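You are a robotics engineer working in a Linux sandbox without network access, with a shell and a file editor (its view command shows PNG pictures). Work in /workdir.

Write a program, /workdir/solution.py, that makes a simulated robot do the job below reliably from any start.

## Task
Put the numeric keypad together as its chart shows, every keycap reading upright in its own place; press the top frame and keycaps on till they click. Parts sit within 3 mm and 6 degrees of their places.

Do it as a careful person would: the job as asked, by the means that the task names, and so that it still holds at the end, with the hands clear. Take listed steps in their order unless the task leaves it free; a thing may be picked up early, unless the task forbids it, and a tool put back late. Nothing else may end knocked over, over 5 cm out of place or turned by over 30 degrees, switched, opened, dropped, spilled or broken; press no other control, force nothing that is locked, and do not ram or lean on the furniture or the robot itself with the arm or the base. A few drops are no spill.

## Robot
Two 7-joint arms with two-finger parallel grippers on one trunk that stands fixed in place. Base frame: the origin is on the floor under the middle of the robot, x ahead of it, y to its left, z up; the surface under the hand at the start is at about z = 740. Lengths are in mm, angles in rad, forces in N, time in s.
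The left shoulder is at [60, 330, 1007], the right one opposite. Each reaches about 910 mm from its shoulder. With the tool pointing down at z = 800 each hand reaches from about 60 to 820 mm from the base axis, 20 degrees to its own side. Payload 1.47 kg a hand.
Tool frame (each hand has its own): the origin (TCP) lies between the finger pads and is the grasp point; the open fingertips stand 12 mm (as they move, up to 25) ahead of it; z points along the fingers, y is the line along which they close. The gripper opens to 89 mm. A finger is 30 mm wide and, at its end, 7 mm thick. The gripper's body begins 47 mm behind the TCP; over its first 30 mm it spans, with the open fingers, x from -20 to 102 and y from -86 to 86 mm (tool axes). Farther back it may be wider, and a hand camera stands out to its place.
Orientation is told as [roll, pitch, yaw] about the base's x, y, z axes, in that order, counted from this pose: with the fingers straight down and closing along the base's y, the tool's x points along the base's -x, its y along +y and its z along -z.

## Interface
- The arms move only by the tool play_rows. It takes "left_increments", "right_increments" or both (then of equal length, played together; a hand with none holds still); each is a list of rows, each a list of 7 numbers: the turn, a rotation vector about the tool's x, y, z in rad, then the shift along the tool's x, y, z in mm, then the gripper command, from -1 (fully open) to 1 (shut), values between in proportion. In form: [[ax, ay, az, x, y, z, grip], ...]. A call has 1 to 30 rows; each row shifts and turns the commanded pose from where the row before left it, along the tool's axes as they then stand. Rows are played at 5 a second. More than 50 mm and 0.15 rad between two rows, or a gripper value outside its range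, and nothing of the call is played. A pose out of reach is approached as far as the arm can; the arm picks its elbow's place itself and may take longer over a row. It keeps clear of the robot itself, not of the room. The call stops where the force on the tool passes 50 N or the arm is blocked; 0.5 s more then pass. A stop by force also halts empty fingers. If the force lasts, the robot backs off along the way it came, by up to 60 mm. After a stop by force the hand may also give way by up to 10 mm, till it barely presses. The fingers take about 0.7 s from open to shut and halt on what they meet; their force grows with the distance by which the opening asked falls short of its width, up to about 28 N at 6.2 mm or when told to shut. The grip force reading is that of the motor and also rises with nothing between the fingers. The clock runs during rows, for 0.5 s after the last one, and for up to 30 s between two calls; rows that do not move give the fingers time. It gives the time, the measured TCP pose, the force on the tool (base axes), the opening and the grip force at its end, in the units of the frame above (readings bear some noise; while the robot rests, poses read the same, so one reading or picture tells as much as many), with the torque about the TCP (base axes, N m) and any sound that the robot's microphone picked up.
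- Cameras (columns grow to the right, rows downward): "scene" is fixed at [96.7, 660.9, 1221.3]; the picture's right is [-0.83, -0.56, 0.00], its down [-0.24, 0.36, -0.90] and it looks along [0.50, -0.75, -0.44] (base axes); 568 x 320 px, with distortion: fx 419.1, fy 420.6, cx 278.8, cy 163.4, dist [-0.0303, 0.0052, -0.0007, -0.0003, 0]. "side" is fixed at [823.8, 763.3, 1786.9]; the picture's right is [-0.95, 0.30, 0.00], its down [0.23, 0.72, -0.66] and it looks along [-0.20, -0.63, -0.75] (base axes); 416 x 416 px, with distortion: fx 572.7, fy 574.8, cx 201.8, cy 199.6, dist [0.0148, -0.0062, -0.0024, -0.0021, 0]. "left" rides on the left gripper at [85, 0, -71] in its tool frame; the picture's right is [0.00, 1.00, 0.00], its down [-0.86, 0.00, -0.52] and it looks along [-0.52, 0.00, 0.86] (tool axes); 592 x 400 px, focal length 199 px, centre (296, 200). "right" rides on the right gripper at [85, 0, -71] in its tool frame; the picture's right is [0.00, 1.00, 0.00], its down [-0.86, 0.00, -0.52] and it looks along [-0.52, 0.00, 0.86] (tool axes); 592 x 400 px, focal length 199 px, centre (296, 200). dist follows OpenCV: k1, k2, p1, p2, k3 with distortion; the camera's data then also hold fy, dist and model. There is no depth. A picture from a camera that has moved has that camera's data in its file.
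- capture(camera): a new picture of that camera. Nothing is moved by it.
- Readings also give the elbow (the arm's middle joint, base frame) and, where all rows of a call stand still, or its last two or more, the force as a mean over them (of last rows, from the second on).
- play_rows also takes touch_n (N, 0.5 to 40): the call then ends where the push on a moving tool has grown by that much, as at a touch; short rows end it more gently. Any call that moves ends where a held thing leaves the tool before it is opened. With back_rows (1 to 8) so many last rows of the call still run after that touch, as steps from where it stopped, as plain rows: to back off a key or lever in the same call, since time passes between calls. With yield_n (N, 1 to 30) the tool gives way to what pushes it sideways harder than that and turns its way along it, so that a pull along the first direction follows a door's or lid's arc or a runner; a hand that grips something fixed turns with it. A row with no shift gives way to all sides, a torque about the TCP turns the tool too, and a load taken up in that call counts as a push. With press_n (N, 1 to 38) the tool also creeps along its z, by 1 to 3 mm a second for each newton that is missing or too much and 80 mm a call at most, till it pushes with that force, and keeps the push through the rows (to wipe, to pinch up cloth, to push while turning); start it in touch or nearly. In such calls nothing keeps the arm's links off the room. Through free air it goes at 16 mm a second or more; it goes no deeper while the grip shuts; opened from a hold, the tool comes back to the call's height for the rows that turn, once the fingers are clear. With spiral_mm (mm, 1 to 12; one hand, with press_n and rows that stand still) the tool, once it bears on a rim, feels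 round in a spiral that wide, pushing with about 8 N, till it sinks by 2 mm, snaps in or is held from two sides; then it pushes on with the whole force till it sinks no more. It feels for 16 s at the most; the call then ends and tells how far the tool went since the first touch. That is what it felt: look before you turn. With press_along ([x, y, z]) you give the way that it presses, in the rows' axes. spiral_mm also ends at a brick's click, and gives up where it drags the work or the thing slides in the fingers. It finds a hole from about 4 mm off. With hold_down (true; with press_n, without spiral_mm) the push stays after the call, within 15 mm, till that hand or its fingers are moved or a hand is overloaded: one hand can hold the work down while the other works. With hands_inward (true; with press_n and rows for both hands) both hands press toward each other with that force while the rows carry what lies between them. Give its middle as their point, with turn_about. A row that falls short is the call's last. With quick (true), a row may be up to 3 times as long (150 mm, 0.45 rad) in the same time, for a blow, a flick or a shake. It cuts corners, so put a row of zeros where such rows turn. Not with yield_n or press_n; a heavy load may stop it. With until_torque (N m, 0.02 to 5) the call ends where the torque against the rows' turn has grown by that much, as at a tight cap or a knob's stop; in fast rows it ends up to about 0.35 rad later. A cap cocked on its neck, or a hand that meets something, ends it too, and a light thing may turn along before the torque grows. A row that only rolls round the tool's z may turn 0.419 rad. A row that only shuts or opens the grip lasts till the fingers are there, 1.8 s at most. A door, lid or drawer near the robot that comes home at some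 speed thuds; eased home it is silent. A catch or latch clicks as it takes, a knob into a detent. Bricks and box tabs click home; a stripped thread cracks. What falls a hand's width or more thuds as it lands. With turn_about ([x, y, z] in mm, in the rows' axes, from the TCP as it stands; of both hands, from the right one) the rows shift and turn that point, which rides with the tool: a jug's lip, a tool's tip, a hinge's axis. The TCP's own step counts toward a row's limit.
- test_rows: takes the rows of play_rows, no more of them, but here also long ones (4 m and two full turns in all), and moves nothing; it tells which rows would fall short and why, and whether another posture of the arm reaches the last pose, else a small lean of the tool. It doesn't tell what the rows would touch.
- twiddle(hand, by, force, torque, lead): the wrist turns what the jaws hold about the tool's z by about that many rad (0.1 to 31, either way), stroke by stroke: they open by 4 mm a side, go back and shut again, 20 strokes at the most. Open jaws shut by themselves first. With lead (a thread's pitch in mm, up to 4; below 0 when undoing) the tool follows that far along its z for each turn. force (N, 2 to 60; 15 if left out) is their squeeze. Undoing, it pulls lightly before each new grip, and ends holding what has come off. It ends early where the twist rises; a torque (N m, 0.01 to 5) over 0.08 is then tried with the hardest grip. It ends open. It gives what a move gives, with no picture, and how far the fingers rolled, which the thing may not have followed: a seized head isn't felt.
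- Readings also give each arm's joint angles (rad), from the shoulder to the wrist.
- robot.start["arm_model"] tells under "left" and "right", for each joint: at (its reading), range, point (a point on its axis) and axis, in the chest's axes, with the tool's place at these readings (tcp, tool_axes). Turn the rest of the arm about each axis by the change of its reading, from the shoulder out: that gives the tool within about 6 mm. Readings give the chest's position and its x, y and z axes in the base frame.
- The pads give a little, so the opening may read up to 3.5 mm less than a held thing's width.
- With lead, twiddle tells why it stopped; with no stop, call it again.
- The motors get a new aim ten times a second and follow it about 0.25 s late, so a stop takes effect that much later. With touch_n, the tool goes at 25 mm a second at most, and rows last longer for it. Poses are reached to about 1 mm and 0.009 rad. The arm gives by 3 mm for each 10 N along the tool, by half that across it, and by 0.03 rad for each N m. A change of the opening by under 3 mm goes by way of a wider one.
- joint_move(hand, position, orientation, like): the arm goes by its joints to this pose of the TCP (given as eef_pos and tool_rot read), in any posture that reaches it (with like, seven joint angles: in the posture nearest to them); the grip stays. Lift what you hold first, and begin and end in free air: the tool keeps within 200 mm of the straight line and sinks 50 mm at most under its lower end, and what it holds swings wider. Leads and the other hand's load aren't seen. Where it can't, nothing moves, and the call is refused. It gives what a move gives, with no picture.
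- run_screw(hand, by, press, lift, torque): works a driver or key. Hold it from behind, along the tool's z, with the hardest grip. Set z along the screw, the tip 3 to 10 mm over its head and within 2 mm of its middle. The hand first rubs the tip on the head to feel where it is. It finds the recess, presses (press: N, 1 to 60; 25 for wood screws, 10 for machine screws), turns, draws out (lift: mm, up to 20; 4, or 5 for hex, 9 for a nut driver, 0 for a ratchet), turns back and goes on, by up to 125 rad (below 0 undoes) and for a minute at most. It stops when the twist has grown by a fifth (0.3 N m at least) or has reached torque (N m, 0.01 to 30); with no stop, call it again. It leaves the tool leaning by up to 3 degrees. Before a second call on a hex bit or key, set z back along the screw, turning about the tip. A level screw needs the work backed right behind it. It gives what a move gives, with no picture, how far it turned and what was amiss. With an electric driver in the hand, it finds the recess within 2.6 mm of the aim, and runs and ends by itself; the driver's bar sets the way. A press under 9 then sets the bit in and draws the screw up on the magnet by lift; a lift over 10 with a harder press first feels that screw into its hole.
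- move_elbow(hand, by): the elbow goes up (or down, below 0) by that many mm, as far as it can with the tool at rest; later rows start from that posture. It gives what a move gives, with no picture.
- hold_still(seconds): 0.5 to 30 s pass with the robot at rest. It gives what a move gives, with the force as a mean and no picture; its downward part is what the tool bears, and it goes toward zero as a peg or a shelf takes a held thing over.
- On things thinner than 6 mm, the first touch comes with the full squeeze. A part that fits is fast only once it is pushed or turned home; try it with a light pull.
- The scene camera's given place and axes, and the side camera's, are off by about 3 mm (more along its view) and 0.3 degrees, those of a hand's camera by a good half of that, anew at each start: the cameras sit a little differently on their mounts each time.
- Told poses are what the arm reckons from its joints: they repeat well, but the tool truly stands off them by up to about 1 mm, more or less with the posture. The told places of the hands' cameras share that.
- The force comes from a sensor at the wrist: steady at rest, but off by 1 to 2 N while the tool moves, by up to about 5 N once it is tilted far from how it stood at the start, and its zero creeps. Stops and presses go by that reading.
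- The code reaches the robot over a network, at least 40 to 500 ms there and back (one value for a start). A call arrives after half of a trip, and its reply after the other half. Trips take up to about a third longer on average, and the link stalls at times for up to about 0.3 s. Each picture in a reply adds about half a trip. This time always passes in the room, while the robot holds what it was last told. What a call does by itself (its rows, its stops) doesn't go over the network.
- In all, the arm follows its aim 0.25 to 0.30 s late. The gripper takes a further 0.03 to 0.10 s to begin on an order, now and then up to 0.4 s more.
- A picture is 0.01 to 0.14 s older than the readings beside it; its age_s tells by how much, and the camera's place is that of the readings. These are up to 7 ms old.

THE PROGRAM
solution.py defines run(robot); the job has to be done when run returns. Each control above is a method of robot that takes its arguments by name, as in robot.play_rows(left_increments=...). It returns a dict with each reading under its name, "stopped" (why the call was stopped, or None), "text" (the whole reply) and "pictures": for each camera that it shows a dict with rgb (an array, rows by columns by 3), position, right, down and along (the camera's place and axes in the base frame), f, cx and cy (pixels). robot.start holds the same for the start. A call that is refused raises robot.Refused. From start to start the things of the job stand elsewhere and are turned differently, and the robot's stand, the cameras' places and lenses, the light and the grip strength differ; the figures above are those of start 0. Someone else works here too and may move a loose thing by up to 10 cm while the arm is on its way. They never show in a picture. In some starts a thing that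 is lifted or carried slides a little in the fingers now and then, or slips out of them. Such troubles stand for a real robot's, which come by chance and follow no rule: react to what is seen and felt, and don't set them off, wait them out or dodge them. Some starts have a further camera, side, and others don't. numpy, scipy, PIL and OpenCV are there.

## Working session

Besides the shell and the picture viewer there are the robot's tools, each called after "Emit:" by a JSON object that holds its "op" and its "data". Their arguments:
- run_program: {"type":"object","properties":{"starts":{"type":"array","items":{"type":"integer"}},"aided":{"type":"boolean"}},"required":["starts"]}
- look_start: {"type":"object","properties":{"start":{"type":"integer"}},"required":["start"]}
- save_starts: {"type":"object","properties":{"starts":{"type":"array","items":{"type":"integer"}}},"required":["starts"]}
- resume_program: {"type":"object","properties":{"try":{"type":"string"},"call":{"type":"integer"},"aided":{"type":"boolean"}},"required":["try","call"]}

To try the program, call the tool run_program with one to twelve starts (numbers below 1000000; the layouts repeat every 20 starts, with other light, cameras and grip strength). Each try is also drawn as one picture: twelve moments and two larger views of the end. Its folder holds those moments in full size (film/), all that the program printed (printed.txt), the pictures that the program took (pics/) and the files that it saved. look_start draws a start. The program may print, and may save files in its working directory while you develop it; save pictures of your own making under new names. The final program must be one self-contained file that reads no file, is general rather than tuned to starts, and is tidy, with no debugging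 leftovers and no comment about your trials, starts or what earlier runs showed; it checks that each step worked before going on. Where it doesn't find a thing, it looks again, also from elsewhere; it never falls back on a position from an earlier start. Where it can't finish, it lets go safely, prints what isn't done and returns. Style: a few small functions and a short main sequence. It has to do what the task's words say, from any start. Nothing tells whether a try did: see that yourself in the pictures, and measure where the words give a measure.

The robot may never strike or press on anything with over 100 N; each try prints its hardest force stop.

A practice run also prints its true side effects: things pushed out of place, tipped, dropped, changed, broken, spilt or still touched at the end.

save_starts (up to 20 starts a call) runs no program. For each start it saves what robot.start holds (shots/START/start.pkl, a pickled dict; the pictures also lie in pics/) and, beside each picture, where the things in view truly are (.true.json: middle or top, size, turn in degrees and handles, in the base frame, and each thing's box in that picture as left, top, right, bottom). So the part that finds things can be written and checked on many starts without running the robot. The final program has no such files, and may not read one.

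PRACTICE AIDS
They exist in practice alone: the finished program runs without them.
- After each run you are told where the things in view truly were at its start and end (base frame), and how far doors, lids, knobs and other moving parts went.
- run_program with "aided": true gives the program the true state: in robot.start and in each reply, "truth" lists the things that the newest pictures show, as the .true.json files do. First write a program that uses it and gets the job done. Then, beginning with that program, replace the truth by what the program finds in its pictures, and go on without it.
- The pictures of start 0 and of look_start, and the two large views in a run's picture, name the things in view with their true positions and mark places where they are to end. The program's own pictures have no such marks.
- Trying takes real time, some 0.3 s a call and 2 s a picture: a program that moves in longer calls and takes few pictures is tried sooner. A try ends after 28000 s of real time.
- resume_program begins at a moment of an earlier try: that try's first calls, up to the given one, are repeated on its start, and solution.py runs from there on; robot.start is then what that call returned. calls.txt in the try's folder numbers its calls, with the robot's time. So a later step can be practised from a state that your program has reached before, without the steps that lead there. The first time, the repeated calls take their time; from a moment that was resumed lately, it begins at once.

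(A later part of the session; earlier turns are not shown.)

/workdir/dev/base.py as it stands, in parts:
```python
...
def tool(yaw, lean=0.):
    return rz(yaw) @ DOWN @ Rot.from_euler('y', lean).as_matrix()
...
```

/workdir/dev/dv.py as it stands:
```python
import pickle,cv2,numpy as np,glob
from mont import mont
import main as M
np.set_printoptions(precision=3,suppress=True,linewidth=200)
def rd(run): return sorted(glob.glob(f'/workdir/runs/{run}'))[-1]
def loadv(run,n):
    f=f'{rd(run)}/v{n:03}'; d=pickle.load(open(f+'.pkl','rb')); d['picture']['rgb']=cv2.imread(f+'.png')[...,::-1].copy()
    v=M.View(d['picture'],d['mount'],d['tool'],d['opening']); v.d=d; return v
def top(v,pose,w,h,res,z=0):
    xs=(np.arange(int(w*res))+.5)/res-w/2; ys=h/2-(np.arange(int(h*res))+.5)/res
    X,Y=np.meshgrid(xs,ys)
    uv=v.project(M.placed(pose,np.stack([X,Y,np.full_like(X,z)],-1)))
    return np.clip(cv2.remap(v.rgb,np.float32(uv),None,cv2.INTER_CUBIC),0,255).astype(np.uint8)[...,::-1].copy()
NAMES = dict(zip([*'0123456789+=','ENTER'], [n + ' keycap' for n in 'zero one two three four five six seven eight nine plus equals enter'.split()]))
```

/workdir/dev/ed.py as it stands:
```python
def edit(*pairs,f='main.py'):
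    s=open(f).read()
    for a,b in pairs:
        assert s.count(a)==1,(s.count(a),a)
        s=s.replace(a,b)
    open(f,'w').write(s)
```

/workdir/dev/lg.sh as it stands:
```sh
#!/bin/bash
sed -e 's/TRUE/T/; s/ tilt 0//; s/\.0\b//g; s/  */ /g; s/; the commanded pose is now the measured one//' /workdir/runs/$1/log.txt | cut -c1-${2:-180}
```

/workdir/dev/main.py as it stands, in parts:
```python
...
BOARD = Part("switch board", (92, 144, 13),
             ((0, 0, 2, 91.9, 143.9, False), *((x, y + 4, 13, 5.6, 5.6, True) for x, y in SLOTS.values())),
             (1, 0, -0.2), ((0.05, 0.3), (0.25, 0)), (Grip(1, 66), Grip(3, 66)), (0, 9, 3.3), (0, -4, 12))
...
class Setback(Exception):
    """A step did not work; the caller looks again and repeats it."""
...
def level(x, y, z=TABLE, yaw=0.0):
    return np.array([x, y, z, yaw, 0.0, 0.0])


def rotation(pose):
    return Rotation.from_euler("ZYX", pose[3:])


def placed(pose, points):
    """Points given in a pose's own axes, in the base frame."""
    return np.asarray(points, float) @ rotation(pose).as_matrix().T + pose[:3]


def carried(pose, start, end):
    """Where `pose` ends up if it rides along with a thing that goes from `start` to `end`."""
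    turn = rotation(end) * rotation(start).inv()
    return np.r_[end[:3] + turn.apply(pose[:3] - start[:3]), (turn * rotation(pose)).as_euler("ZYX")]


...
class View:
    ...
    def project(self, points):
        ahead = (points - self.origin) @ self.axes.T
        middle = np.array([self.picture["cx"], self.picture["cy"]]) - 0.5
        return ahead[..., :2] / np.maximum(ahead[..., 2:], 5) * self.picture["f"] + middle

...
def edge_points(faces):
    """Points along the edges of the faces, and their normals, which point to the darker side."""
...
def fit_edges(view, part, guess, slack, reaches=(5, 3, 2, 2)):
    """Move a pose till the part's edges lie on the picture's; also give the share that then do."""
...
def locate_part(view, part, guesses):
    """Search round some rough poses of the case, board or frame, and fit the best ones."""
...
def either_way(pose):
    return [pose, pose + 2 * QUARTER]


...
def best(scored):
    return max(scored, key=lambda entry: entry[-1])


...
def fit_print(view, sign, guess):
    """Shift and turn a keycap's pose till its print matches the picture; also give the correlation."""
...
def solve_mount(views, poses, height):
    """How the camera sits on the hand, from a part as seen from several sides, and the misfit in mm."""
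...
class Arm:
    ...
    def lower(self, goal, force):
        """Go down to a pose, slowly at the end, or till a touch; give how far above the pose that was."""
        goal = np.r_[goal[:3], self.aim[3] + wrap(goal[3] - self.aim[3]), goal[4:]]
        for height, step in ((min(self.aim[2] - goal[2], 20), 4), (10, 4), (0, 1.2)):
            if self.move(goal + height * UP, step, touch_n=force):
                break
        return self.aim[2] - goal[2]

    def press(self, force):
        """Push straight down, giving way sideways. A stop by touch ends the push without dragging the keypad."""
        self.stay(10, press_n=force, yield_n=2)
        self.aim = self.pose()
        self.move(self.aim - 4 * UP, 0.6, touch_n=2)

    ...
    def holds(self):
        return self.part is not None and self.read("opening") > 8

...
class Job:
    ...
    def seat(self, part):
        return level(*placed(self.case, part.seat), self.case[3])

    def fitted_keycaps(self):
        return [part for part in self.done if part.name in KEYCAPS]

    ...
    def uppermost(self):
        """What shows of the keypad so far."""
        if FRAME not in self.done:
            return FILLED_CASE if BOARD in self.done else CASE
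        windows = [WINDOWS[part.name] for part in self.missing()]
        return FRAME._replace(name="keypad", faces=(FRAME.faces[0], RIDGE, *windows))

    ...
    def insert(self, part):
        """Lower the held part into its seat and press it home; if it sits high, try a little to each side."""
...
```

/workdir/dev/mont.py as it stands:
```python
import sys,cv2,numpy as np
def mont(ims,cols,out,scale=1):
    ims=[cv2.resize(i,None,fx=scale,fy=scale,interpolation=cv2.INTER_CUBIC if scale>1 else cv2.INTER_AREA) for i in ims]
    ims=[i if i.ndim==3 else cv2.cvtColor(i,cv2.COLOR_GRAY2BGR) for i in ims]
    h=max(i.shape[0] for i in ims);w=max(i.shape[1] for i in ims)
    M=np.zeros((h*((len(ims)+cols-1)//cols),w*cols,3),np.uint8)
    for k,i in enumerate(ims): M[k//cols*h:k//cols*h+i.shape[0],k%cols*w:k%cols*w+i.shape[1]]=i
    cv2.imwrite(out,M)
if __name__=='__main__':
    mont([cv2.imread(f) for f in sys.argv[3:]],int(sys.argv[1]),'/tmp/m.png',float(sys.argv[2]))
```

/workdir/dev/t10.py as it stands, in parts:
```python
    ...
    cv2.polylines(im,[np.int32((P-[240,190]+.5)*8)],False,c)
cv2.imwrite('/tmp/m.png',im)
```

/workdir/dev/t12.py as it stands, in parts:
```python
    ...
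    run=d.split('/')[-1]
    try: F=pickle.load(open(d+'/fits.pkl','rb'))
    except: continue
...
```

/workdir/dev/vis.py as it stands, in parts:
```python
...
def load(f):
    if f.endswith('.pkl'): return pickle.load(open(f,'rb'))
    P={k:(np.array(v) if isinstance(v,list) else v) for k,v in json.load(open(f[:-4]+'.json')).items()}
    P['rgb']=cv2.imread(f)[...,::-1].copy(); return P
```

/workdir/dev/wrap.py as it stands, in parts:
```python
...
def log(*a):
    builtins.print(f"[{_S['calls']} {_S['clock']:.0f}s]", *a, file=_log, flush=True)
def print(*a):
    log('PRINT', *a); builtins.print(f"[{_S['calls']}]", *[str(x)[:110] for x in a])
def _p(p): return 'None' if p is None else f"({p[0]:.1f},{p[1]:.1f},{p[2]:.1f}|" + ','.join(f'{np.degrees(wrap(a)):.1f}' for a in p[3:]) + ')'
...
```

```bash
cd /workdir/dev; cat > /tmp/t.py <<'EOF'
import sys; sys.path.insert(0,'/workdir/dev')
from dv import *
import os
ims=[]
for d in sorted(glob.glob('/workdir/runs/02[56]*')):
    run=os.path.basename(d)
    for f in pickle.load(open(d+'/fits.pkl','rb')):
        if f[0]=='edges' and f[5][2]>770:
            _,n,name,pose,sc,g=f
            part=M.BOARD if 'board' in name else M.FRAME
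            v=loadv(run,n)
            out=[]
            for re in ((9,6,4,2,2),(4,3,2,2),(14,9,6,4,2,2)):
                p,s=M.fit_edges(v,part,g,(3,3,2,.05,.05,.05),re)
                o=M.rotation(v.tool).inv().apply((p-g)[:3])
                out.append(f'{o[0]:5.1f} {o[1]:4.1f} {o[2]:4.1f} {s:.2f}')
            print(run[-3:],n,name[-5:],' | '.join(out))
            if sc<.6 and part is M.BOARD:
                im=cv2.resize(v.picture['rgb'][...,::-1].copy(),None,fx=2,fy=2,interpolation=cv2.INTER_CUBIC)
                pts,_=M.edge_points(part.faces)
                for P,c in ((pose,(0,0,255)),(g,(0,255,255))):
                    for u in v.project(M.placed(P,pts)): cv2.circle(im,tuple(np.int32(u*2+1)),1,c,-1)
                ims.append(im[:620,300:900])
mont(ims,2,'/tmp/m.png',1)
EOF
python3 /tmp/t.py; python3 - <<'EOF'
import pickle
d=pickle.load(open('/workdir/runs/026_start215/v030.pkl','rb')); print(d['tool'])
EOF
sed -n 185,192p ../runs/026_start215/calls.txt
```

```text
200 10 board   0.6  0.2 -0.3 0.91 |   0.6  0.2 -0.3 0.91 |   0.6  0.2 -0.3 0.91
200 14 frame  -0.4  0.4 -0.1 0.78 |  -0.4  0.5 -0.1 0.78 |  -0.4  0.4 -0.1 0.78
201 10 board  -0.7  0.1 -0.7 0.82 |  -0.7  0.2 -0.7 0.84 |  -0.7  0.2 -0.7 0.80
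201 17 board  -0.1  0.4 -0.7 0.82 |  -0.1  0.4 -0.7 0.82 |  -0.1  0.4 -0.7 0.83
201 21 frame   0.5 -0.0  0.7 0.93 |   0.5 -0.0  0.7 0.93 |   0.5 -0.0  0.7 0.93
202 15 board  -1.0 -0.8  0.5 0.77 |  -1.0 -0.8  0.5 0.77 |  -1.0 -0.8  0.4 0.77
202 19 frame   0.9 -0.7 -0.4 0.96 |   0.9 -0.7 -0.4 0.96 |   0.9 -0.7 -0.4 0.96
203 10 board   0.7 -0.2 -1.2 0.85 |   0.7 -0.2 -1.2 0.87 |   0.8 -0.2 -1.2 0.87
203 14 frame   0.0  0.2 -1.0 0.78 |  -0.0  0.2 -1.0 0.76 |  -0.0  0.2 -1.0 0.76
204 10 board  -0.5  0.0 -1.3 0.79 |  -0.5  0.0 -1.3 0.79 |  -0.5  0.0 -1.3 0.79
204 14 frame  -0.3 -0.0 -0.7 0.77 |  -0.3 -0.0 -0.8 0.77 |  -0.3 -0.0 -0.7 0.78
205 10 board  -0.8 -0.1 -0.2 0.79 |  -0.8 -0.1 -0.3 0.80 |  -0.8 -0.1 -0.3 0.82
205 14 frame  -0.3 -0.2 -0.3 0.78 |  -0.3 -0.2 -0.3 0.78 |  -0.3 -0.2 -0.3 0.78
206 10 board   0.4  0.3  0.0 0.86 |   0.3  0.3  0.1 0.82 |   0.3  0.3  0.2 0.82
206 14 frame  -0.0  0.3 -0.9 0.93 |  -0.1  0.3 -0.8 0.94 |  -0.0  0.4 -0.9 0.90
207 10 board   0.0 -0.4 -0.5 0.85 |   0.0 -0.3 -0.5 0.84 |   0.1 -0.4 -0.5 0.86
207 14 frame   0.5 -0.3 -0.0 0.94 |   0.5 -0.3 -0.0 0.96 |   0.5 -0.3 -0.0 0.93
208 15 board  -3.1  0.3 -1.3 0.53 |  -0.9  0.3 -2.1 0.82 |  -3.1  0.3 -1.3 0.51
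208 22 board  -1.1  0.1 -0.8 0.87 |  -1.1  0.1 -0.8 0.85 |  -1.1  0.1 -0.8 0.87
208 26 frame  -0.9  0.4  0.1 0.88 |  -0.9  0.4  0.1 0.88 |  -0.9  0.4  0.1 0.87
209 15 board  -0.3  0.2 -0.3 0.92 |  -0.3  0.2 -0.2 0.91 |  -0.3  0.2 -0.3 0.92
209 19 frame  -1.1  0.2 -0.0 0.72 |  -1.3  0.3  0.2 0.72 |  -1.1  0.2  0.0 0.72
210 10 board   0.5 -0.2 -1.2 0.72 |   0.5 -0.2 -1.1 0.70 |  -2.2 -0.3 -0.3 0.51
210 14 frame   0.4 -0.4 -0.7 0.77 |   0.4 -0.4 -0.7 0.76 |   0.4 -0.4 -0.7 0.76
211 10 board  -0.2 -0.1 -1.0 0.89 |  -0.2 -0.1 -1.0 0.89 |  -0.2 -0.1 -1.0 0.89
211 14 frame  -0.7  0.3 -0.3 0.74 |  -0.7  0.3 -0.3 0.74 |  -0.6  0.3 -0.4 0.74
212 17 board   0.2 -0.3 -0.3 0.82 |   0.2 -0.3 -0.3 0.82 |   0.1 -0.3 -0.3 0.81
212 21 frame  -0.0 -0.1 -0.7 0.73 |  -0.1 -0.1 -0.7 0.73 |  -0.0 -0.1 -0.7 0.74
213 10 board  -3.0  0.2  1.3 0.51 |  -0.5  0.3  0.4 0.74 |  -3.0  0.2  1.3 0.48
213 14 frame  -4.5  1.6 -4.5 0.26 |  -1.6 -1.6  1.6 0.12 |  -3.9  0.6 -5.0 0.25
213 21 frame  -0.4  0.7 -0.5 0.77 |  -0.3  0.7 -0.5 0.75 |  -0.4  0.7 -0.5 0.77
214 10 board  -0.5  0.3 -1.2 0.79 |  -0.4  0.3 -1.2 0.79 |  -0.5  0.3 -1.2 0.79
214 14 frame   0.4  0.3 -0.4 0.72 |   0.3  0.2 -0.3 0.75 |   0.3  0.2 -0.4 0.71
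215 10 board   1.2 -0.8 -0.4 0.81 |   1.2 -0.8 -0.4 0.83 |   1.2 -0.8 -0.4 0.83
215 14 frame   0.4 -0.5 -0.3 0.92 |   0.3 -0.6 -0.3 0.92 |   0.4 -0.5 -0.3 0.92
216 10 board  -0.4  0.5 -0.8 0.62 |  -0.4  0.5 -0.8 0.65 |  -0.5  0.5 -0.8 0.65
216 14 frame  -1.2  0.4 -0.2 0.72 |  -1.2  0.5 -0.2 0.75 |  -1.2  0.5 -0.2 0.74
217 17 board   0.3 -0.8  0.4 0.93 |   0.3 -0.8  0.3 0.93 |   0.3 -0.8  0.3 0.93
217 21 frame  -1.3 -0.5 -0.1 0.73 |  -1.3 -0.5 -0.1 0.73 |  -1.3 -0.5 -0.1 0.74
218 10 board   0.3  0.3  0.5 0.77 |   0.3  0.3  0.4 0.78 |   0.3  0.3  0.4 0.77
218 14 frame  -0.2  0.4 -0.2 0.87 |  -0.3  0.4 -0.2 0.87 |  -0.3  0.4 -0.2 0.87
219 10 board   1.4  0.3 -0.4 0.80 |   1.4  0.3 -0.4 0.79 |   1.3  0.3 -0.4 0.78
219 14 frame  -0.1  0.2 -0.7 0.81 |  -0.1  0.2 -0.7 0.81 |  -0.1  0.2 -0.7 0.81
[ 7.00118999e+02 -1.70273222e+02  8.15050094e+02  4.72518531e+00
 -7.00000000e-03  1.00000000e-03]
185 260.0 s capture
186 261.7 s play_rows
187 263.2 s play_rows
188 265.0 s play_rows
189 266.2 s play_rows
190 267.9 s play_rows
191 268.9 s play_rows
192 270.3 s play_rows
```

View /tmp/m.png

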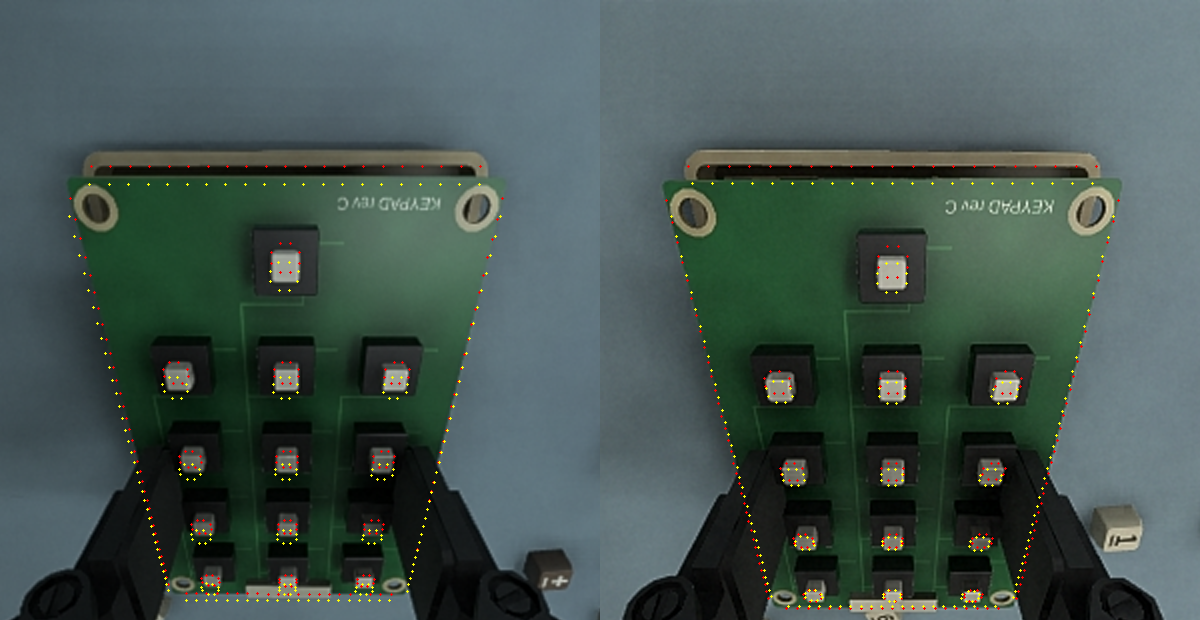

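```bash
cd /workdir/dev; cat > /tmp/e4.py <<'EOF'
import sys; sys.path.insert(0,'/workdir/dev')
from ed import edit
edit(
('''            seen, score = fit_edges(view, part, pose, (3, 3, 2, 0.05, 0.05, 0.05), (9, 6, 4, 2, 2))
''','''            slack = (3, 3, 2, 0.05, 0.05, 0.05)
            seen, score = best([fit_edges(view, part, pose, slack, (*wide, 4, 2, 2)) for wide in ((4,), (9, 6))])
'''),
)
EOF
python3 /tmp/e4.py; cat > forget.py <<'EOF'
# ---- forget the keypad's place now and then (development only)
_insp = Job.inspect; _forgot = set()
def _forget(j):
    v = _insp(j); n = len(j.fitted_keycaps())
    if n in (0, 3, 7, 10, 12) and n not in _forgot:
        _forgot.add(n); log('FORGET', n, _p(j.case)); j.case = None
        raise Setback('forgot')
    return v
Job.inspect = _forget
_fp = Job.fit_plate
def _forget2(j, part):
    _fp(j, part)
    if part is BOARD:
        log('FORGET board', _p(j.case)); j.case = None
        raise Setback('forgot')
Job.fit_plate = _forget2
EOF
cat main.py wrap.py forget.py > ../solution.py
```

```text
(no output)
```

Emit:
{"op": "run_program", "data": {"starts": [203,209,214], "aided": true}}

```text
start 203: the program ran to its end; ended at 1564 s after 1087 calls; force stops 0; side effects: none; picture: runs/027_start203/film.png
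truly, at the start (base frame, mm): keypad case middle [591.0, -272.0, 749.0], turned -99.0 degrees; switch board middle [390.0, -432.0, 746.0], turned -174.0 degrees; top frame middle [599.0, -588.0, 750.0], turned 151.0 degrees; seven keycap middle [492.0, -25.0, 746.0], turned 135.0 degrees; eight keycap middle [571.0, -68.0, 746.0], turned 131.0 degrees; nine keycap middle [573.0, -166.0, 746.0], turned -99.0 degrees; four keycap middle [462.0, -121.0, 746.0], turned 23.0 degrees; five keycap middle [583.0, -115.0, 746.0], turned 15.0 degrees; six keycap middle [647.0, -180.0, 746.0], turned 47.0 degrees; one keycap middle [797.0, 29.0, 746.0], turned -44.0 degrees; two keycap middle [648.0, -124.0, 746.0], turned 161.0 degrees; three keycap middle [432.0, -57.0, 746.0], turned 69.0 degrees; zero keycap middle [547.0, 129.0, 746.0], turned 132.0 degrees; plus keycap middle [708.0, 117.0, 746.0], turned 77.0 degrees; equals keycap middle [609.0, 23.0, 746.0], turned -129.0 degrees; enter keycap middle [629.0, -25.0, 746.0], turned -160.0 degrees
truly, at the end (base frame, mm): keypad case middle [589.0, -274.0, 749.0], turned -99.0 degrees; switch board middle [584.0, -273.0, 758.0], turned -99.0 degrees; top frame middle [589.0, -274.0, 765.0], turned -99.0 degrees; seven keycap middle [636.0, -255.0, 767.0], turned -100.0 degrees; eight keycap middle [632.0, -281.0, 767.0], turned -99.0 degrees; nine keycap middle [627.0, -307.0, 767.0], turned -100.0 degrees; four keycap middle [610.0, -251.0, 767.0], turned -99.0 degrees; five keycap middle [606.0, -277.0, 767.0], turned -100.0 degrees; six keycap middle [602.0, -302.0, 767.0], turned -99.0 degrees; one keycap middle [585.0, -247.0, 767.0], turned -100.0 degrees; two keycap middle [580.0, -273.0, 767.0], turned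 -100.0 degrees; three keycap middle [576.0, -298.0, 767.0], turned -99.0 degrees; zero keycap middle [559.0, -243.0, 767.0], turned -99.0 degrees; plus keycap middle [507.0, 23.0, 746.0], turned 101.0 degrees; equals keycap middle [551.0, -294.0, 767.0], turned -100.0 degrees; enter keycap middle [529.0, -264.0, 767.0], turned -99.0 degrees
[62] setback: switch board did not go home
[90] setback: the switch board is not where it seemed to be
[134] setback: forgot
[193] setback: forgot
[318] setback: forgot
[470] setback: forgot
[593] setback: forgot
[737] setback: forgot
[766] setback: the views of the keypad disagree
[795] setback: the views of the keypad disagree
[824] setback: the views of the keypad disagree
[853] setback: the views of the keypad disagree
[882] setback: the views of the keypad disagree
[911] setback: the views of the keypad disagree
[940] setback: the views of the keypad disagree
[969] setback: the views of the keypad disagree
[998] setback: the views of the keypad disagree
[1027] setback: the views of the keypad disagree
[1055] setback: the views of the keypad disagree
[1084] setback: the views of the keypad disagree
[1087] not done: +

start 209: the program ran to its end; ended at 1421 s after 882 calls; force stops 0; side effects: none; picture: runs/027_start209/film.png
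truly, at the start (base frame, mm): keypad case middle [698.0, -133.0, 749.0], turned 8.0 degrees; switch board middle [514.0, -287.0, 746.0], turned -84.0 degrees; top frame middle [593.0, -472.0, 750.0], turned 171.0 degrees; seven keycap middle [421.0, 66.0, 746.0], turned -45.0 degrees; eight keycap middle [657.0, 134.0, 746.0], turned 118.0 degrees; nine keycap middle [518.0, 94.0, 746.0], turned -154.0 degrees; four keycap middle [496.0, -181.0, 746.0], turned -168.0 degrees; five keycap middle [403.0, 107.0, 746.0], turned 31.0 degrees; six keycap middle [639.0, -4.0, 746.0], turned 137.0 degrees; one keycap middle [708.0, 212.0, 746.0], turned -88.0 degrees; two keycap middle [733.0, 66.0, 746.0], turned 90.0 degrees; three keycap middle [561.0, -86.0, 746.0], turned 72.0 degrees; zero keycap middle [571.0, -176.0, 746.0], turned -24.0 degrees; plus keycap middle [676.0, 52.0, 746.0], turned -175.0 degrees; equals keycap middle [632.0, 49.0, 746.0], turned -129.0 degrees; enter keycap middle [539.0, 16.0, 746.0], turned 22.0 degrees
truly, at the end (base frame, mm): keypad case middle [698.0, -133.0, 749.0], turned 8.0 degrees; switch board middle [699.0, -136.0, 758.0], turned 8.0 degrees; top frame middle [698.0, -133.0, 765.0], turned 7.0 degrees; seven keycap middle [667.0, -92.0, 767.0], turned 8.0 degrees; eight keycap middle [693.0, -88.0, 767.0], turned 8.0 degrees; nine keycap middle [718.0, -85.0, 767.0], turned 8.0 degrees; four keycap middle [670.0, -118.0, 767.0], turned 7.0 degrees; five keycap middle [696.0, -114.0, 767.0], turned 7.0 degrees; six keycap middle [722.0, -111.0, 767.0], turned 7.0 degrees; one keycap middle [674.0, -143.0, 767.0], turned 8.0 degrees; two keycap middle [700.0, -140.0, 767.0], turned 8.0 degrees; three keycap middle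 [725.0, -137.0, 767.0], turned 7.0 degrees; zero keycap middle [677.0, -169.0, 767.0], turned 7.0 degrees; plus keycap middle [703.0, -166.0, 767.0], turned 8.0 degrees; equals keycap middle [729.0, -162.0, 767.0], turned 8.0 degrees; enter keycap middle [706.0, -192.0, 767.0], turned 7.0 degrees
[59] setback: forgot
[118] setback: forgot
[243] setback: forgot
[394] setback: forgot
[593] setback: forgot
[695] setback: forgot
[882] the keypad is together

start 214: the program ran to its end; ended at 976 s after 724 calls; force stops 0; side effects: none; picture: runs/027_start214/film.png
truly, at the start (base frame, mm): keypad case middle [399.0, -261.0, 749.0], turned 79.0 degrees; switch board middle [565.0, -413.0, 746.0], turned -71.0 degrees; top frame middle [561.0, -640.0, 750.0], turned -45.0 degrees; seven keycap middle [526.0, 53.0, 746.0], turned 134.0 degrees; eight keycap middle [675.0, -123.0, 746.0], turned 108.0 degrees; nine keycap middle [681.0, -362.0, 746.0], turned 129.0 degrees; four keycap middle [405.0, -159.0, 746.0], turned 174.0 degrees; five keycap middle [465.0, 108.0, 746.0], turned -52.0 degrees; six keycap middle [625.0, -145.0, 746.0], turned 52.0 degrees; one keycap middle [540.0, -95.0, 746.0], turned 52.0 degrees; two keycap middle [672.0, -258.0, 746.0], turned 90.0 degrees; three keycap middle [492.0, -70.0, 746.0], turned -46.0 degrees; zero keycap middle [714.0, 95.0, 746.0], turned -69.0 degrees; plus keycap middle [694.0, -64.0, 746.0], turned 179.0 degrees; equals keycap middle [555.0, -182.0, 746.0], turned -160.0 degrees; enter keycap middle [568.0, -284.0, 746.0], turned 57.0 degrees
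truly, at the end (base frame, mm): keypad case middle [398.0, -261.0, 749.0], turned 79.0 degrees; switch board middle [402.0, -262.0, 758.0], turned 79.0 degrees; top frame middle [398.0, -261.0, 765.0], turned 79.0 degrees; seven keycap middle [350.0, -278.0, 767.0], turned 78.0 degrees; eight keycap middle [355.0, -252.0, 767.0], turned 79.0 degrees; nine keycap middle [360.0, -227.0, 767.0], turned 79.0 degrees; four keycap middle [375.0, -283.0, 767.0], turned 79.0 degrees; five keycap middle [380.0, -257.0, 767.0], turned 79.0 degrees; six keycap middle [385.0, -232.0, 767.0], turned 79.0 degrees; one keycap middle [401.0, -288.0, 767.0], turned 79.0 degrees; two keycap middle [406.0, -263.0, 767.0], turned 79.0 degrees; three keycap middle [411.0, -237.0, 767.0], turned 79.0 degrees; zero keycap middle [426.0, -293.0, 767.0], turned 79.0 degrees; plus keycap middle [431.0, -268.0, 767.0], turned 79.0 degrees; equals keycap middle [436.0, -242.0, 767.0], turned 79.0 degrees; enter keycap middle [457.0, -273.0, 767.0], turned 78.0 degrees
[62] setback: forgot
[123] setback: forgot
[247] setback: forgot
[397] setback: forgot
[520] setback: forgot
[620] setback: forgot
[724] the keypad is together
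```

```bash
cd /workdir/dev; ./lg.sh 027_start203 170 | awk -F'[][ ]' '$2>=30 && $2<=135' | cut -c1-170; echo; for s in 203 209 214; do ./lg.sh 027_start$s 140 | grep -E "FORGET|locate .* (keypad|case w)|mount" | sed 's/ T .*//; s/ 2 (.*) ->//' | head -40 | awk '/locate/{printf " %s",$NF; next} /mount/{print " |",$(NF-1),$NF; next} {printf "%s %s %s",$3,$4,$5}'; echo; done
```

```text
[30 43s] locate 5 case 2 (589,-271.8,740|-98.9,0,0) -> (588.1,-273.1,741.9|-99,0.1,0.1) 0.99 T [591, -272, 749] -99
[30 43s] locate 6 case 2 (589,-271.8,740|-98.9,0,0) -> (591.8,-271,741.9|-98.9,0,0.3) 0.92 T [591, -272, 749] -99
[30 43s] locate 7 case 2 (589,-271.8,740|-98.9,0,0) -> (591.5,-275.3,741.9|-98.9,-0.3,0.4) 0.95 T [591, -272, 749] -99
[30 43s] mount [1.68 0.1 2.36] [ 1.45 -1.27 -0.65] (590.5,-273.1,740|-98.9,0,0) 0.21
[33 53s] locate 8 switch board 2 (388.7,-430.3,740|-173.9,0,0) -> (389.3,-432.2,739.9|-174.1,0.3,0) 0.97 T [390, -432, 746] -174
[40 66s] picked right switch board [ 3 66 0 0 0] tool (390.1,-441.1,802.9|95.9,0,-0.3) op 66 27.6 T [390, -433, 786] -174
[43 69s] edges 9 case (590.6,-272.9,740.1|-98.6,0,0) off [-0.05 0.03 0.07] [0.03 0. 0. ] 0.65
[46 72s] edges 10 switch board (586.9,-272,778.8|-98.8,0.3,0.2) off [-0.16 0.26 -0.86] [-0.08 0.45 0.31] 0.87
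[46 72s] edges 10 switch board (586.9,-272,778.8|-98.8,0.4,0.2) off [-0.16 0.28 -0.89] [-0.1 0.48 0.3 ] 0.85
[46 72s] held 10 switch board (9.2,-0.2,-23.9|89.9,0.4,0.3) op 66 case (590.6,-272.9,740|-98.6,0,0)
[49 76s] insert switch board h=4.5 op 66 seat (586.7,-272.3,752|-98.6,0,0) T [587, -272, 763] -98
[52 79s] insert switch board h=5.9 op 66 seat (586.7,-272.3,752|-98.6,0,0) T [585, -272, 764] -98
[55 82s] insert switch board h=4.3 op 66 seat (586.7,-272.3,752|-98.6,0,0) T [587, -272, 763] -98
[58 86s] insert switch board h=5.7 op 66 seat (586.7,-272.3,752|-98.6,0,0) T [584, -273, 764] -98
[61 89s] insert switch board h=6 op 66 seat (586.7,-272.3,752|-98.6,0,0) T [590, -272, 764] -98
[62 90s] PRINT setback: switch board did not go home
[70 103s] set_down right (386,94,740|-82.6,0,0) [ 0.87 0.43 0.03 1.94 -0.01 0.78 0.78]
[86 122s] survey 2 19
[88 131s] MOVED switch board [385, 95, 746] -83 -> [378, 52, 746] -83 0 hand (387.9,50.2,813.8|-90,-0.1,0.2)
[89 132s] MOVED switch board [378, 52, 746] -83 -> [376, 36, 746] -83 0 hand (387.5,50.4,813.8|-90,0,0.2)
[90 132s] locate 15 switch board 2 (387.5,96.9,740|-82.6,0,0) -> (387.5,89.3,738.1|97.5,6.9,-0.7) 0.17 T [376, 36, 746] -83
[90 132s] locate 15 switch board 68 (387.5,96.9,750|-82.6,0,0) -> (387.4,89.3,738.2|97.7,6.9,-1.1) 0.17 T [376, 36, 746] -83
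[90 132s] PRINT setback: the switch board is not where it seemed to be
[106 159s] survey 3 20
[109 166s] locate 20 switch board 2 (376.5,36.3,740|-82.7,0,0) -> (375.6,36.6,740.2|-82.6,-0,0.3) 0.91 T [376, 36, 746] -83
[116 180s] picked right switch board [ 3 66 0 0 0] tool (384.4,37.7,803.3|-172.6,0.3,0) op 66 28.2 T [375, 37, 787] -83
[119 183s] edges 21 case (590.3,-272.7,740.1|-98.6,-0,0) off [-0.07 -0.03 0.07] [ 0.01 -0. 0.01] 0.68
[122 187s] edges 22 switch board (586.5,-271,779.7|-98.7,0.2,-0) off [-0.34 0.62 0.19] [-0.06 0.02 -0.04] 0.87
[122 187s] edges 22 switch board (586.6,-271,779.7|-98.7,0.2,-0) off [-0.3 0.63 0.2 ] [-0.07 0.02 -0.03] 0.86
[122 187s] held 22 switch board (9.4,-0.6,-22.8|89.9,0,-0) op 66 case (590.3,-272.7,740|-98.6,0,0)
[126 192s] insert switch board h=0.6 op 66 seat (586.4,-272.1,752|-98.6,0,0) T [587, -272, 759] -99
[127 195s] call right {'press_n': 6, 'yield_n': 2} (596.8,-274.1,775.1|171.5,0.4,0.1) F [-1.3 0.1 7.2] [-0.15 0.36] op 66 27.9 None 
[134 201s] edges 23 switch board (586.7,-272.5,752.3|-98.5,-0.2,0.1) off [ 0.37 -0.38 0.31] [ 0.12 -0.16 0.1 ] 1.00
[134 201s] FORGET board (590.3,-272.7,740|-98.6,0,0)
[134 201s] PRINT setback: forgot

 | (590.5,-273.1,740|-98.9,0,0) 0.21
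FORGET board (590.3,-272.7,740|-98.6,0,0) 0.95 0.95 0.98 | (590.7,-273,740|-98.8,0,0) 0.20
FORGET 0 (590.7,-272.9,740|-99,0,0) 0.90 1.00 0.90 | (590.6,-273.1,740|-99,0,0) 0.24
FORGET 3 (591,-273.3,740|-98.9,0,0) 0.88 0.97 0.86 | (590.8,-273.3,740|-98.9,0,0) 0.21
FORGET 7 (590.7,-272.5,740|-99.5,0,0) 0.85 1.00 0.85 | (590.9,-272.9,740|-99.8,0,0) 0.25
FORGET 10 (590.8,-273.7,740|-100.1,0,0) 0.77 0.94 0.81 | (590.8,-273.4,740|-100.2,0,0) 0.30
FORGET 12 (588.3,-274.4,740|-99.4,0,0) 0.69 0.62 0.71 | (588.4,-274.1,740|-99.4,0,0) 64.73
 0.69 0.69 0.71 | (588.4,-274.1,740|-99.4,0,0) 64.73
 0.69 0.73 0.73 | (588.5,-273.9,740|-99.4,0,0) 64.73
 0.70
 | (698.1,-132.5,740|7.7,0,0) 0.22
FORGET board (697.8,-132.3,740|7.6,0,0) 0.92 0.99 0.95 | (698.2,-132.4,740|7.6,0,0) 0.36
FORGET 0 (698.1,-132.6,740|7.3,0,0) 0.91 0.87 0.92 | (698.3,-132.5,740|7.2,0,0) 0.16
FORGET 3 (698.1,-132.7,740|7.3,0,0) 0.89 0.85 0.91 | (698.1,-132.5,740|7.3,0,0) 0.17
FORGET 7 (697.5,-132.6,740|7.6,0,0) 0.85 0.79 0.86 | (698.1,-132.6,740|7.3,0,0) 0.18
FORGET 10 (697.3,-132.9,740|7.6,0,0) 0.82 0.72 0.77 | (698,-132.8,740|7.3,0,0) 0.22
FORGET 12 (697.4,-132.2,740|7.7,0,0) 0.77 0.68 0.71 | (697.8,-132.8,740|7.4,0,0) 0.22

 | (399.1,-260.1,740|79,0,0) 0.07
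FORGET board (399.4,-260.1,740|78.9,0,0) 0.99 0.92 0.98 | (399.4,-260.1,740|78.9,0,0) 0.42
FORGET 0 (398.7,-259.8,740|79.1,0,0) 0.93 0.93 0.87 | (398.7,-260.1,740|79.2,0,0) 0.14
FORGET 3 (398.9,-259.9,740|79.1,0,0) 0.92 0.90 0.84 | (398.9,-260,740|79.2,0,0) 0.12
FORGET 7 (398.3,-259.8,740|79.1,0,0) 0.91 0.87 0.79 | (399.2,-259.8,740|78.9,0,0) 0.09
FORGET 10 (398.2,-259.9,740|78.8,0,0) 0.88 0.78 0.73 | (399.1,-260,740|78.9,0,0) 0.13
FORGET 12 (398,-260.5,740|78.8,0,0) 0.88 0.76 0.67 | (399.2,-260,740|78.9,0,0) 0.16
```

```bash
cd /workdir/dev; cat > /tmp/e5.py <<'EOF'
import sys; sys.path.insert(0,'/workdir/dev')
from ed import edit
edit(
('''    def find_keypad(self):
''','''    def sight_keypad(self, views, guess):
        """The uppermost part's pose in each view, its worst fit, and how well edges and prints agree in all."""
        part = self.uppermost()
        poses, scores = zip(*(locate_part(view, part, [guess]) for view in views))
        prints = [fit_print(views[1], keycap.name, carried(level(*keycap.seat), level(*part.seat), poses[1]))[1]
                  for keycap in self.fitted_keycaps()]
        return poses, min(scores), sum(scores) + sum(prints)

    def find_keypad(self):
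'''),
('''        poses, scores = zip(*(locate_part(view, part, either_way(guess)) for view in views))
        mount, case, misfit = solve_mount(views, poses, part.seat[2])
        if min(scores) < 0.4 or misfit > 0.5:''','''        poses, score, _ = best([self.sight_keypad(views, way) for way in either_way(guess)])
        mount, case, misfit = solve_mount(views, poses, part.seat[2])
        if score < 0.4 or misfit > 0.6:'''),
)
EOF
python3 /tmp/e5.py; sed -n 44,56p ../runs/027_start203/calls.txt
cat > ../solution.py <<'EOF'
import numpy as np
def show(tag, r):
    t = {x['name']: x for x in r.get('truth') or []}
    print(tag, r['right_eef_pos'], r['right_ft_force'], r['right_torque'], r.get('heard'), [(t[n]['centre'], t[n]['yaw'], t[n]['tilt']) for n in ('keypad case', 'switch board') if n in t])
def run(robot):
    show('start', robot.start)
    for f in (4, 6, 9):
        show(f, robot.play_rows(right_increments=[[0,0,0,0,0,0,1]]*10, press_n=f, yield_n=2))
EOF
```

```text
44 70.7 s play_rows
45 71.5 s play_rows
46 71.6 s capture
47 72.7 s play_rows
48 74.1 s play_rows
49 75.7 s play_rows
50 76.7 s play_rows
51 77.5 s play_rows
52 79.0 s play_rows
53 80.0 s play_rows
54 80.9 s play_rows
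55 82.3 s play_rows
56 83.3 s play_rows
```

Emit:
{"op": "resume_program", "data": {"try": "027_start203", "call": 49, "aided": true}}

```text
start 203: the program ran to its end; ended at 84 s after 3 calls; force stops 0; side effects: kp board is still touched; picture: runs/028_start203/film.png
truly, at the start (base frame, mm): keypad case middle [591.0, -272.0, 749.0], turned -99.0 degrees; switch board middle [390.0, -432.0, 746.0], turned -174.0 degrees; top frame middle [599.0, -588.0, 750.0], turned 151.0 degrees; seven keycap middle [492.0, -25.0, 746.0], turned 135.0 degrees; eight keycap middle [571.0, -68.0, 746.0], turned 131.0 degrees; nine keycap middle [573.0, -166.0, 746.0], turned -99.0 degrees; four keycap middle [462.0, -121.0, 746.0], turned 23.0 degrees; five keycap middle [583.0, -115.0, 746.0], turned 15.0 degrees; six keycap middle [647.0, -180.0, 746.0], turned 47.0 degrees; one keycap middle [797.0, 29.0, 746.0], turned -44.0 degrees; two keycap middle [648.0, -124.0, 746.0], turned 161.0 degrees; three keycap middle [432.0, -57.0, 746.0], turned 69.0 degrees; zero keycap middle [547.0, 129.0, 746.0], turned 132.0 degrees; plus keycap middle [708.0, 117.0, 746.0], turned 77.0 degrees; equals keycap middle [609.0, 23.0, 746.0], turned -129.0 degrees; enter keycap middle [629.0, -25.0, 746.0], turned -160.0 degrees
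truly, at the end (base frame, mm): keypad case middle [591.0, -273.0, 749.0], turned -99.0 degrees; switch board middle [587.0, -272.0, 758.0], turned -99.0 degrees; top frame middle [599.0, -588.0, 750.0], turned 151.0 degrees; seven keycap middle [492.0, -25.0, 746.0], turned 135.0 degrees; eight keycap middle [571.0, -68.0, 746.0], turned 131.0 degrees; nine keycap middle [573.0, -166.0, 746.0], turned -99.0 degrees; four keycap middle [462.0, -121.0, 746.0], turned 23.0 degrees; five keycap middle [583.0, -115.0, 746.0], turned 15.0 degrees; six keycap middle [647.0, -180.0, 746.0], turned 47.0 degrees; one keycap middle [797.0, 29.0, 746.0], turned -44.0 degrees; two keycap middle [648.0, -124.0, 746.0], turned 161.0 degrees; three keycap middle [432.0, -57.0, 746.0], turned 69.0 degrees; zero keycap middle [547.0, 129.0, 746.0], turned 132.0 degrees; plus keycap middle [708.0, 117.0, 746.0], turned 77.0 degrees; equals keycap middle [609.0, 23.0, 746.0], turned -129.0 degrees; enter keycap middle [629.0, -25.0, 746.0], turned -160.0 degrees
start [596.4, -273.9, 780.4] [-0.4, 0.0, 0.0] [-0.02, -0.02, -0.03] None [([591.0, -272.0, 749.0], -99.0, 0), ([587.0, -272.0, 763.0], -98.0, 0)]
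4 [596.4, -273.9, 776.0] [-0.9, 0.0, 5.3] [0.22, 0.1, 0.07] None [([591.0, -272.0, 749.0], -99.0, 0), ([587.0, -272.0, 759.0], -98.0, 0)]
6 [596.6, -274.2, 775.9] [0.7, 1.1, 4.3] [-0.22, -0.05, 0.07] None [([591.0, -272.0, 749.0], -99.0, 0), ([587.0, -272.0, 759.0], -99.0, 0)]
9 [596.4, -274.1, 775.8] [0.0, 0.4, 8.0] [-0.13, 0.25, -0.01] None [([591.0, -273.0, 749.0], -99.0, 0), ([587.0, -272.0, 758.0], -99.0, 0)]
```

Emit:
{"op": "resume_program", "data": {"try": "027_start203", "call": 52, "aided": true}}

```text
start 203: the program ran to its end; ended at 87 s after 3 calls; force stops 0; side effects: kp board is still touched; picture: runs/029_start203/film.png
truly, at the start (base frame, mm): keypad case middle [591.0, -272.0, 749.0], turned -99.0 degrees; switch board middle [390.0, -432.0, 746.0], turned -174.0 degrees; top frame middle [599.0, -588.0, 750.0], turned 151.0 degrees; seven keycap middle [492.0, -25.0, 746.0], turned 135.0 degrees; eight keycap middle [571.0, -68.0, 746.0], turned 131.0 degrees; nine keycap middle [573.0, -166.0, 746.0], turned -99.0 degrees; four keycap middle [462.0, -121.0, 746.0], turned 23.0 degrees; five keycap middle [583.0, -115.0, 746.0], turned 15.0 degrees; six keycap middle [647.0, -180.0, 746.0], turned 47.0 degrees; one keycap middle [797.0, 29.0, 746.0], turned -44.0 degrees; two keycap middle [648.0, -124.0, 746.0], turned 161.0 degrees; three keycap middle [432.0, -57.0, 746.0], turned 69.0 degrees; zero keycap middle [547.0, 129.0, 746.0], turned 132.0 degrees; plus keycap middle [708.0, 117.0, 746.0], turned 77.0 degrees; equals keycap middle [609.0, 23.0, 746.0], turned -129.0 degrees; enter keycap middle [629.0, -25.0, 746.0], turned -160.0 degrees
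truly, at the end (base frame, mm): keypad case middle [589.0, -272.0, 749.0], turned -99.0 degrees; switch board middle [586.0, -272.0, 758.0], turned -98.0 degrees; top frame middle [599.0, -588.0, 750.0], turned 151.0 degrees; seven keycap middle [492.0, -25.0, 746.0], turned 135.0 degrees; eight keycap middle [571.0, -68.0, 746.0], turned 131.0 degrees; nine keycap middle [573.0, -166.0, 746.0], turned -99.0 degrees; four keycap middle [462.0, -121.0, 746.0], turned 23.0 degrees; five keycap middle [583.0, -115.0, 746.0], turned 15.0 degrees; six keycap middle [647.0, -180.0, 746.0], turned 47.0 degrees; one keycap middle [797.0, 29.0, 746.0], turned -44.0 degrees; two keycap middle [648.0, -124.0, 746.0], turned 161.0 degrees; three keycap middle [432.0, -57.0, 746.0], turned 69.0 degrees; zero keycap middle [547.0, 129.0, 746.0], turned 132.0 degrees; plus keycap middle [708.0, 117.0, 746.0], turned 77.0 degrees; equals keycap middle [609.0, 23.0, 746.0], turned -129.0 degrees; enter keycap middle [629.0, -25.0, 746.0], turned -160.0 degrees
start [594.9, -273.7, 781.6] [-0.2, 0.1, 0.4] [0.01, -0.09, 0.01] None [([591.0, -272.0, 749.0], -99.0, 0), ([585.0, -272.0, 764.0], -98.0, 0)]
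4 [595.8, -274.4, 780.4] [1.7, -0.6, 1.9] [0.13, -0.18, -0.11] None [([591.0, -272.0, 749.0], -99.0, 0), ([586.0, -272.0, 763.0], -99.0, 1)]
6 [595.2, -273.5, 776.1] [-1.7, -0.2, 5.6] [0.18, -0.26, 0.02] None [([589.0, -272.0, 749.0], -99.0, 0), ([586.0, -272.0, 759.0], -98.0, 0)]
9 [595.3, -273.5, 776.0] [-0.7, 0.1, 7.9] [0.33, -0.18, -0.11] None [([589.0, -272.0, 749.0], -99.0, 0), ([586.0, -272.0, 758.0], -98.0, 0)]
```

```bash
cd /workdir/dev; cat > /tmp/e6.py <<'EOF'
import sys; sys.path.insert(0,'/workdir/dev')
from ed import edit
edit(
('''        earlier = len(arm.sounds)
        for shift in (0, 1.3, -1.3, 2.5, -2.5):
            if arm.lower(np.r_[placed(tool, [shift, 0, -8]), tool[3:]], 4) - 8 < 3.2:
                for force in (11, 18, 28) if part.clicks else (6,):
                    arm.press(force)
                    if "snap" in arm.sounds[earlier:] or not part.clicks:
                        return
''','''        earlier = len(arm.sounds)
        leeway, forces = (3.2, (11, 18, 28)) if part.clicks else (6.5, (6, 8))
        for shift in (0, 1.3, -1.3, 2.5, -2.5):
            if arm.lower(np.r_[placed(tool, [shift, 0, -8]), tool[3:]], 4) - 8 < leeway and arm.holds():
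                for force in forces:
                    arm.press(force)
                    home = "snap" in arm.sounds[earlier:] if part.clicks else arm.aim[2] < tool[2] + 3
                    if home:
                        return
'''),
)
EOF
python3 /tmp/e6.py; sed -i 's/(0, 3, 7, 10, 12)/(11, 12)/' forget.py; cat main.py wrap.py forget.py > ../solution.py
```

```text
(no output)
```

Emit:
{"op": "run_program", "data": {"starts": [201,203], "aided": true}}

```text
start 201: the program ran to its end; ended at 1199 s after 789 calls; force stops 0; side effects: none; picture: runs/030_start201/film.png
truly, at the start (base frame, mm): keypad case middle [532.0, -147.0, 749.0], turned -177.0 degrees; switch board middle [589.0, -306.0, 746.0], turned -88.0 degrees; top frame middle [542.0, -503.0, 750.0], turned -123.0 degrees; seven keycap middle [647.0, -112.0, 746.0], turned -143.0 degrees; eight keycap middle [526.0, 105.0, 746.0], turned 36.0 degrees; nine keycap middle [678.0, -28.0, 746.0], turned -11.0 degrees; four keycap middle [610.0, 101.0, 746.0], turned -27.0 degrees; five keycap middle [657.0, 87.0, 746.0], turned -146.0 degrees; six keycap middle [425.0, 129.0, 746.0], turned -15.0 degrees; one keycap middle [379.0, -127.0, 746.0], turned 38.0 degrees; two keycap middle [685.0, 38.0, 746.0], turned 107.0 degrees; three keycap middle [446.0, -275.0, 746.0], turned -5.0 degrees; zero keycap middle [646.0, 172.0, 746.0], turned 6.0 degrees; plus keycap middle [497.0, 194.0, 746.0], turned 22.0 degrees; equals keycap middle [704.0, 136.0, 746.0], turned 74.0 degrees; enter keycap middle [584.0, -19.0, 746.0], turned -32.0 degrees
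truly, at the end (base frame, mm): keypad case middle [531.0, -146.0, 749.0], turned -178.0 degrees; switch board middle [531.0, -143.0, 758.0], turned -178.0 degrees; top frame middle [531.0, -146.0, 765.0], turned -177.0 degrees; seven keycap middle [559.0, -190.0, 767.0], turned -178.0 degrees; eight keycap middle [533.0, -191.0, 767.0], turned -178.0 degrees; nine keycap middle [507.0, -192.0, 767.0], turned -178.0 degrees; four keycap middle [558.0, -164.0, 767.0], turned -177.0 degrees; five keycap middle [532.0, -165.0, 767.0], turned -177.0 degrees; six keycap middle [506.0, -166.0, 767.0], turned -177.0 degrees; one keycap middle [556.0, -138.0, 767.0], turned -177.0 degrees; two keycap middle [530.0, -139.0, 767.0], turned -177.0 degrees; three keycap middle [504.0, -140.0, 767.0], turned -177.0 degrees; zero keycap middle [555.0, -112.0, 767.0], turned -178.0 degrees; plus keycap middle [529.0, -113.0, 767.0], turned -177.0 degrees; equals keycap middle [503.0, -114.0, 767.0], turned -177.0 degrees; enter keycap middle [528.0, -87.0, 767.0], turned -178.0 degrees
[59] setback: forgot
[489] setback: forgot
[516] setback: the views of the keypad disagree
[544] setback: the views of the keypad disagree
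[622] setback: forgot
[649] setback: the views of the keypad disagree
[678] setback: the views of the keypad disagree
[707] setback: the views of the keypad disagree
[789] the keypad is together

start 203: the program ran to its end; ended at 1087 s after 776 calls; force stops 0; side effects: none; picture: runs/030_start203/film.png
truly, at the start (base frame, mm): keypad case middle [591.0, -272.0, 749.0], turned -99.0 degrees; switch board middle [390.0, -432.0, 746.0], turned -174.0 degrees; top frame middle [599.0, -588.0, 750.0], turned 151.0 degrees; seven keycap middle [492.0, -25.0, 746.0], turned 135.0 degrees; eight keycap middle [571.0, -68.0, 746.0], turned 131.0 degrees; nine keycap middle [573.0, -166.0, 746.0], turned -99.0 degrees; four keycap middle [462.0, -121.0, 746.0], turned 23.0 degrees; five keycap middle [583.0, -115.0, 746.0], turned 15.0 degrees; six keycap middle [647.0, -180.0, 746.0], turned 47.0 degrees; one keycap middle [797.0, 29.0, 746.0], turned -44.0 degrees; two keycap middle [648.0, -124.0, 746.0], turned 161.0 degrees; three keycap middle [432.0, -57.0, 746.0], turned 69.0 degrees; zero keycap middle [547.0, 129.0, 746.0], turned 132.0 degrees; plus keycap middle [708.0, 117.0, 746.0], turned 77.0 degrees; equals keycap middle [609.0, 23.0, 746.0], turned -129.0 degrees; enter keycap middle [629.0, -25.0, 746.0], turned -160.0 degrees
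truly, at the end (base frame, mm): keypad case middle [588.0, -273.0, 749.0], turned -98.0 degrees; switch board middle [583.0, -273.0, 758.0], turned -98.0 degrees; top frame middle [588.0, -273.0, 765.0], turned -98.0 degrees; seven keycap middle [635.0, -254.0, 767.0], turned -99.0 degrees; eight keycap middle [631.0, -280.0, 767.0], turned -98.0 degrees; nine keycap middle [627.0, -306.0, 767.0], turned -98.0 degrees; four keycap middle [609.0, -250.0, 767.0], turned -98.0 degrees; five keycap middle [605.0, -276.0, 767.0], turned -98.0 degrees; six keycap middle [601.0, -302.0, 767.0], turned -98.0 degrees; one keycap middle [583.0, -247.0, 767.0], turned -99.0 degrees; two keycap middle [579.0, -272.0, 767.0], turned -99.0 degrees; three keycap middle [576.0, -298.0, 767.0], turned -99.0 degrees; zero keycap middle [557.0, -243.0, 767.0], turned -99.0 degrees; plus keycap middle [554.0, -269.0, 767.0], turned -98.0 degrees; equals keycap middle [550.0, -294.0, 767.0], turned -98.0 degrees; enter keycap middle [528.0, -265.0, 767.0], turned -99.0 degrees
[58] setback: forgot
[407] setback: forgot
[524] setback: forgot
[552] setback: the views of the keypad disagree
[581] setback: the views of the keypad disagree
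[609] setback: the views of the keypad disagree
[638] setback: the views of the keypad disagree
[666] setback: the views of the keypad disagree
[695] setback: the views of the keypad disagree
[776] the keypad is together
```

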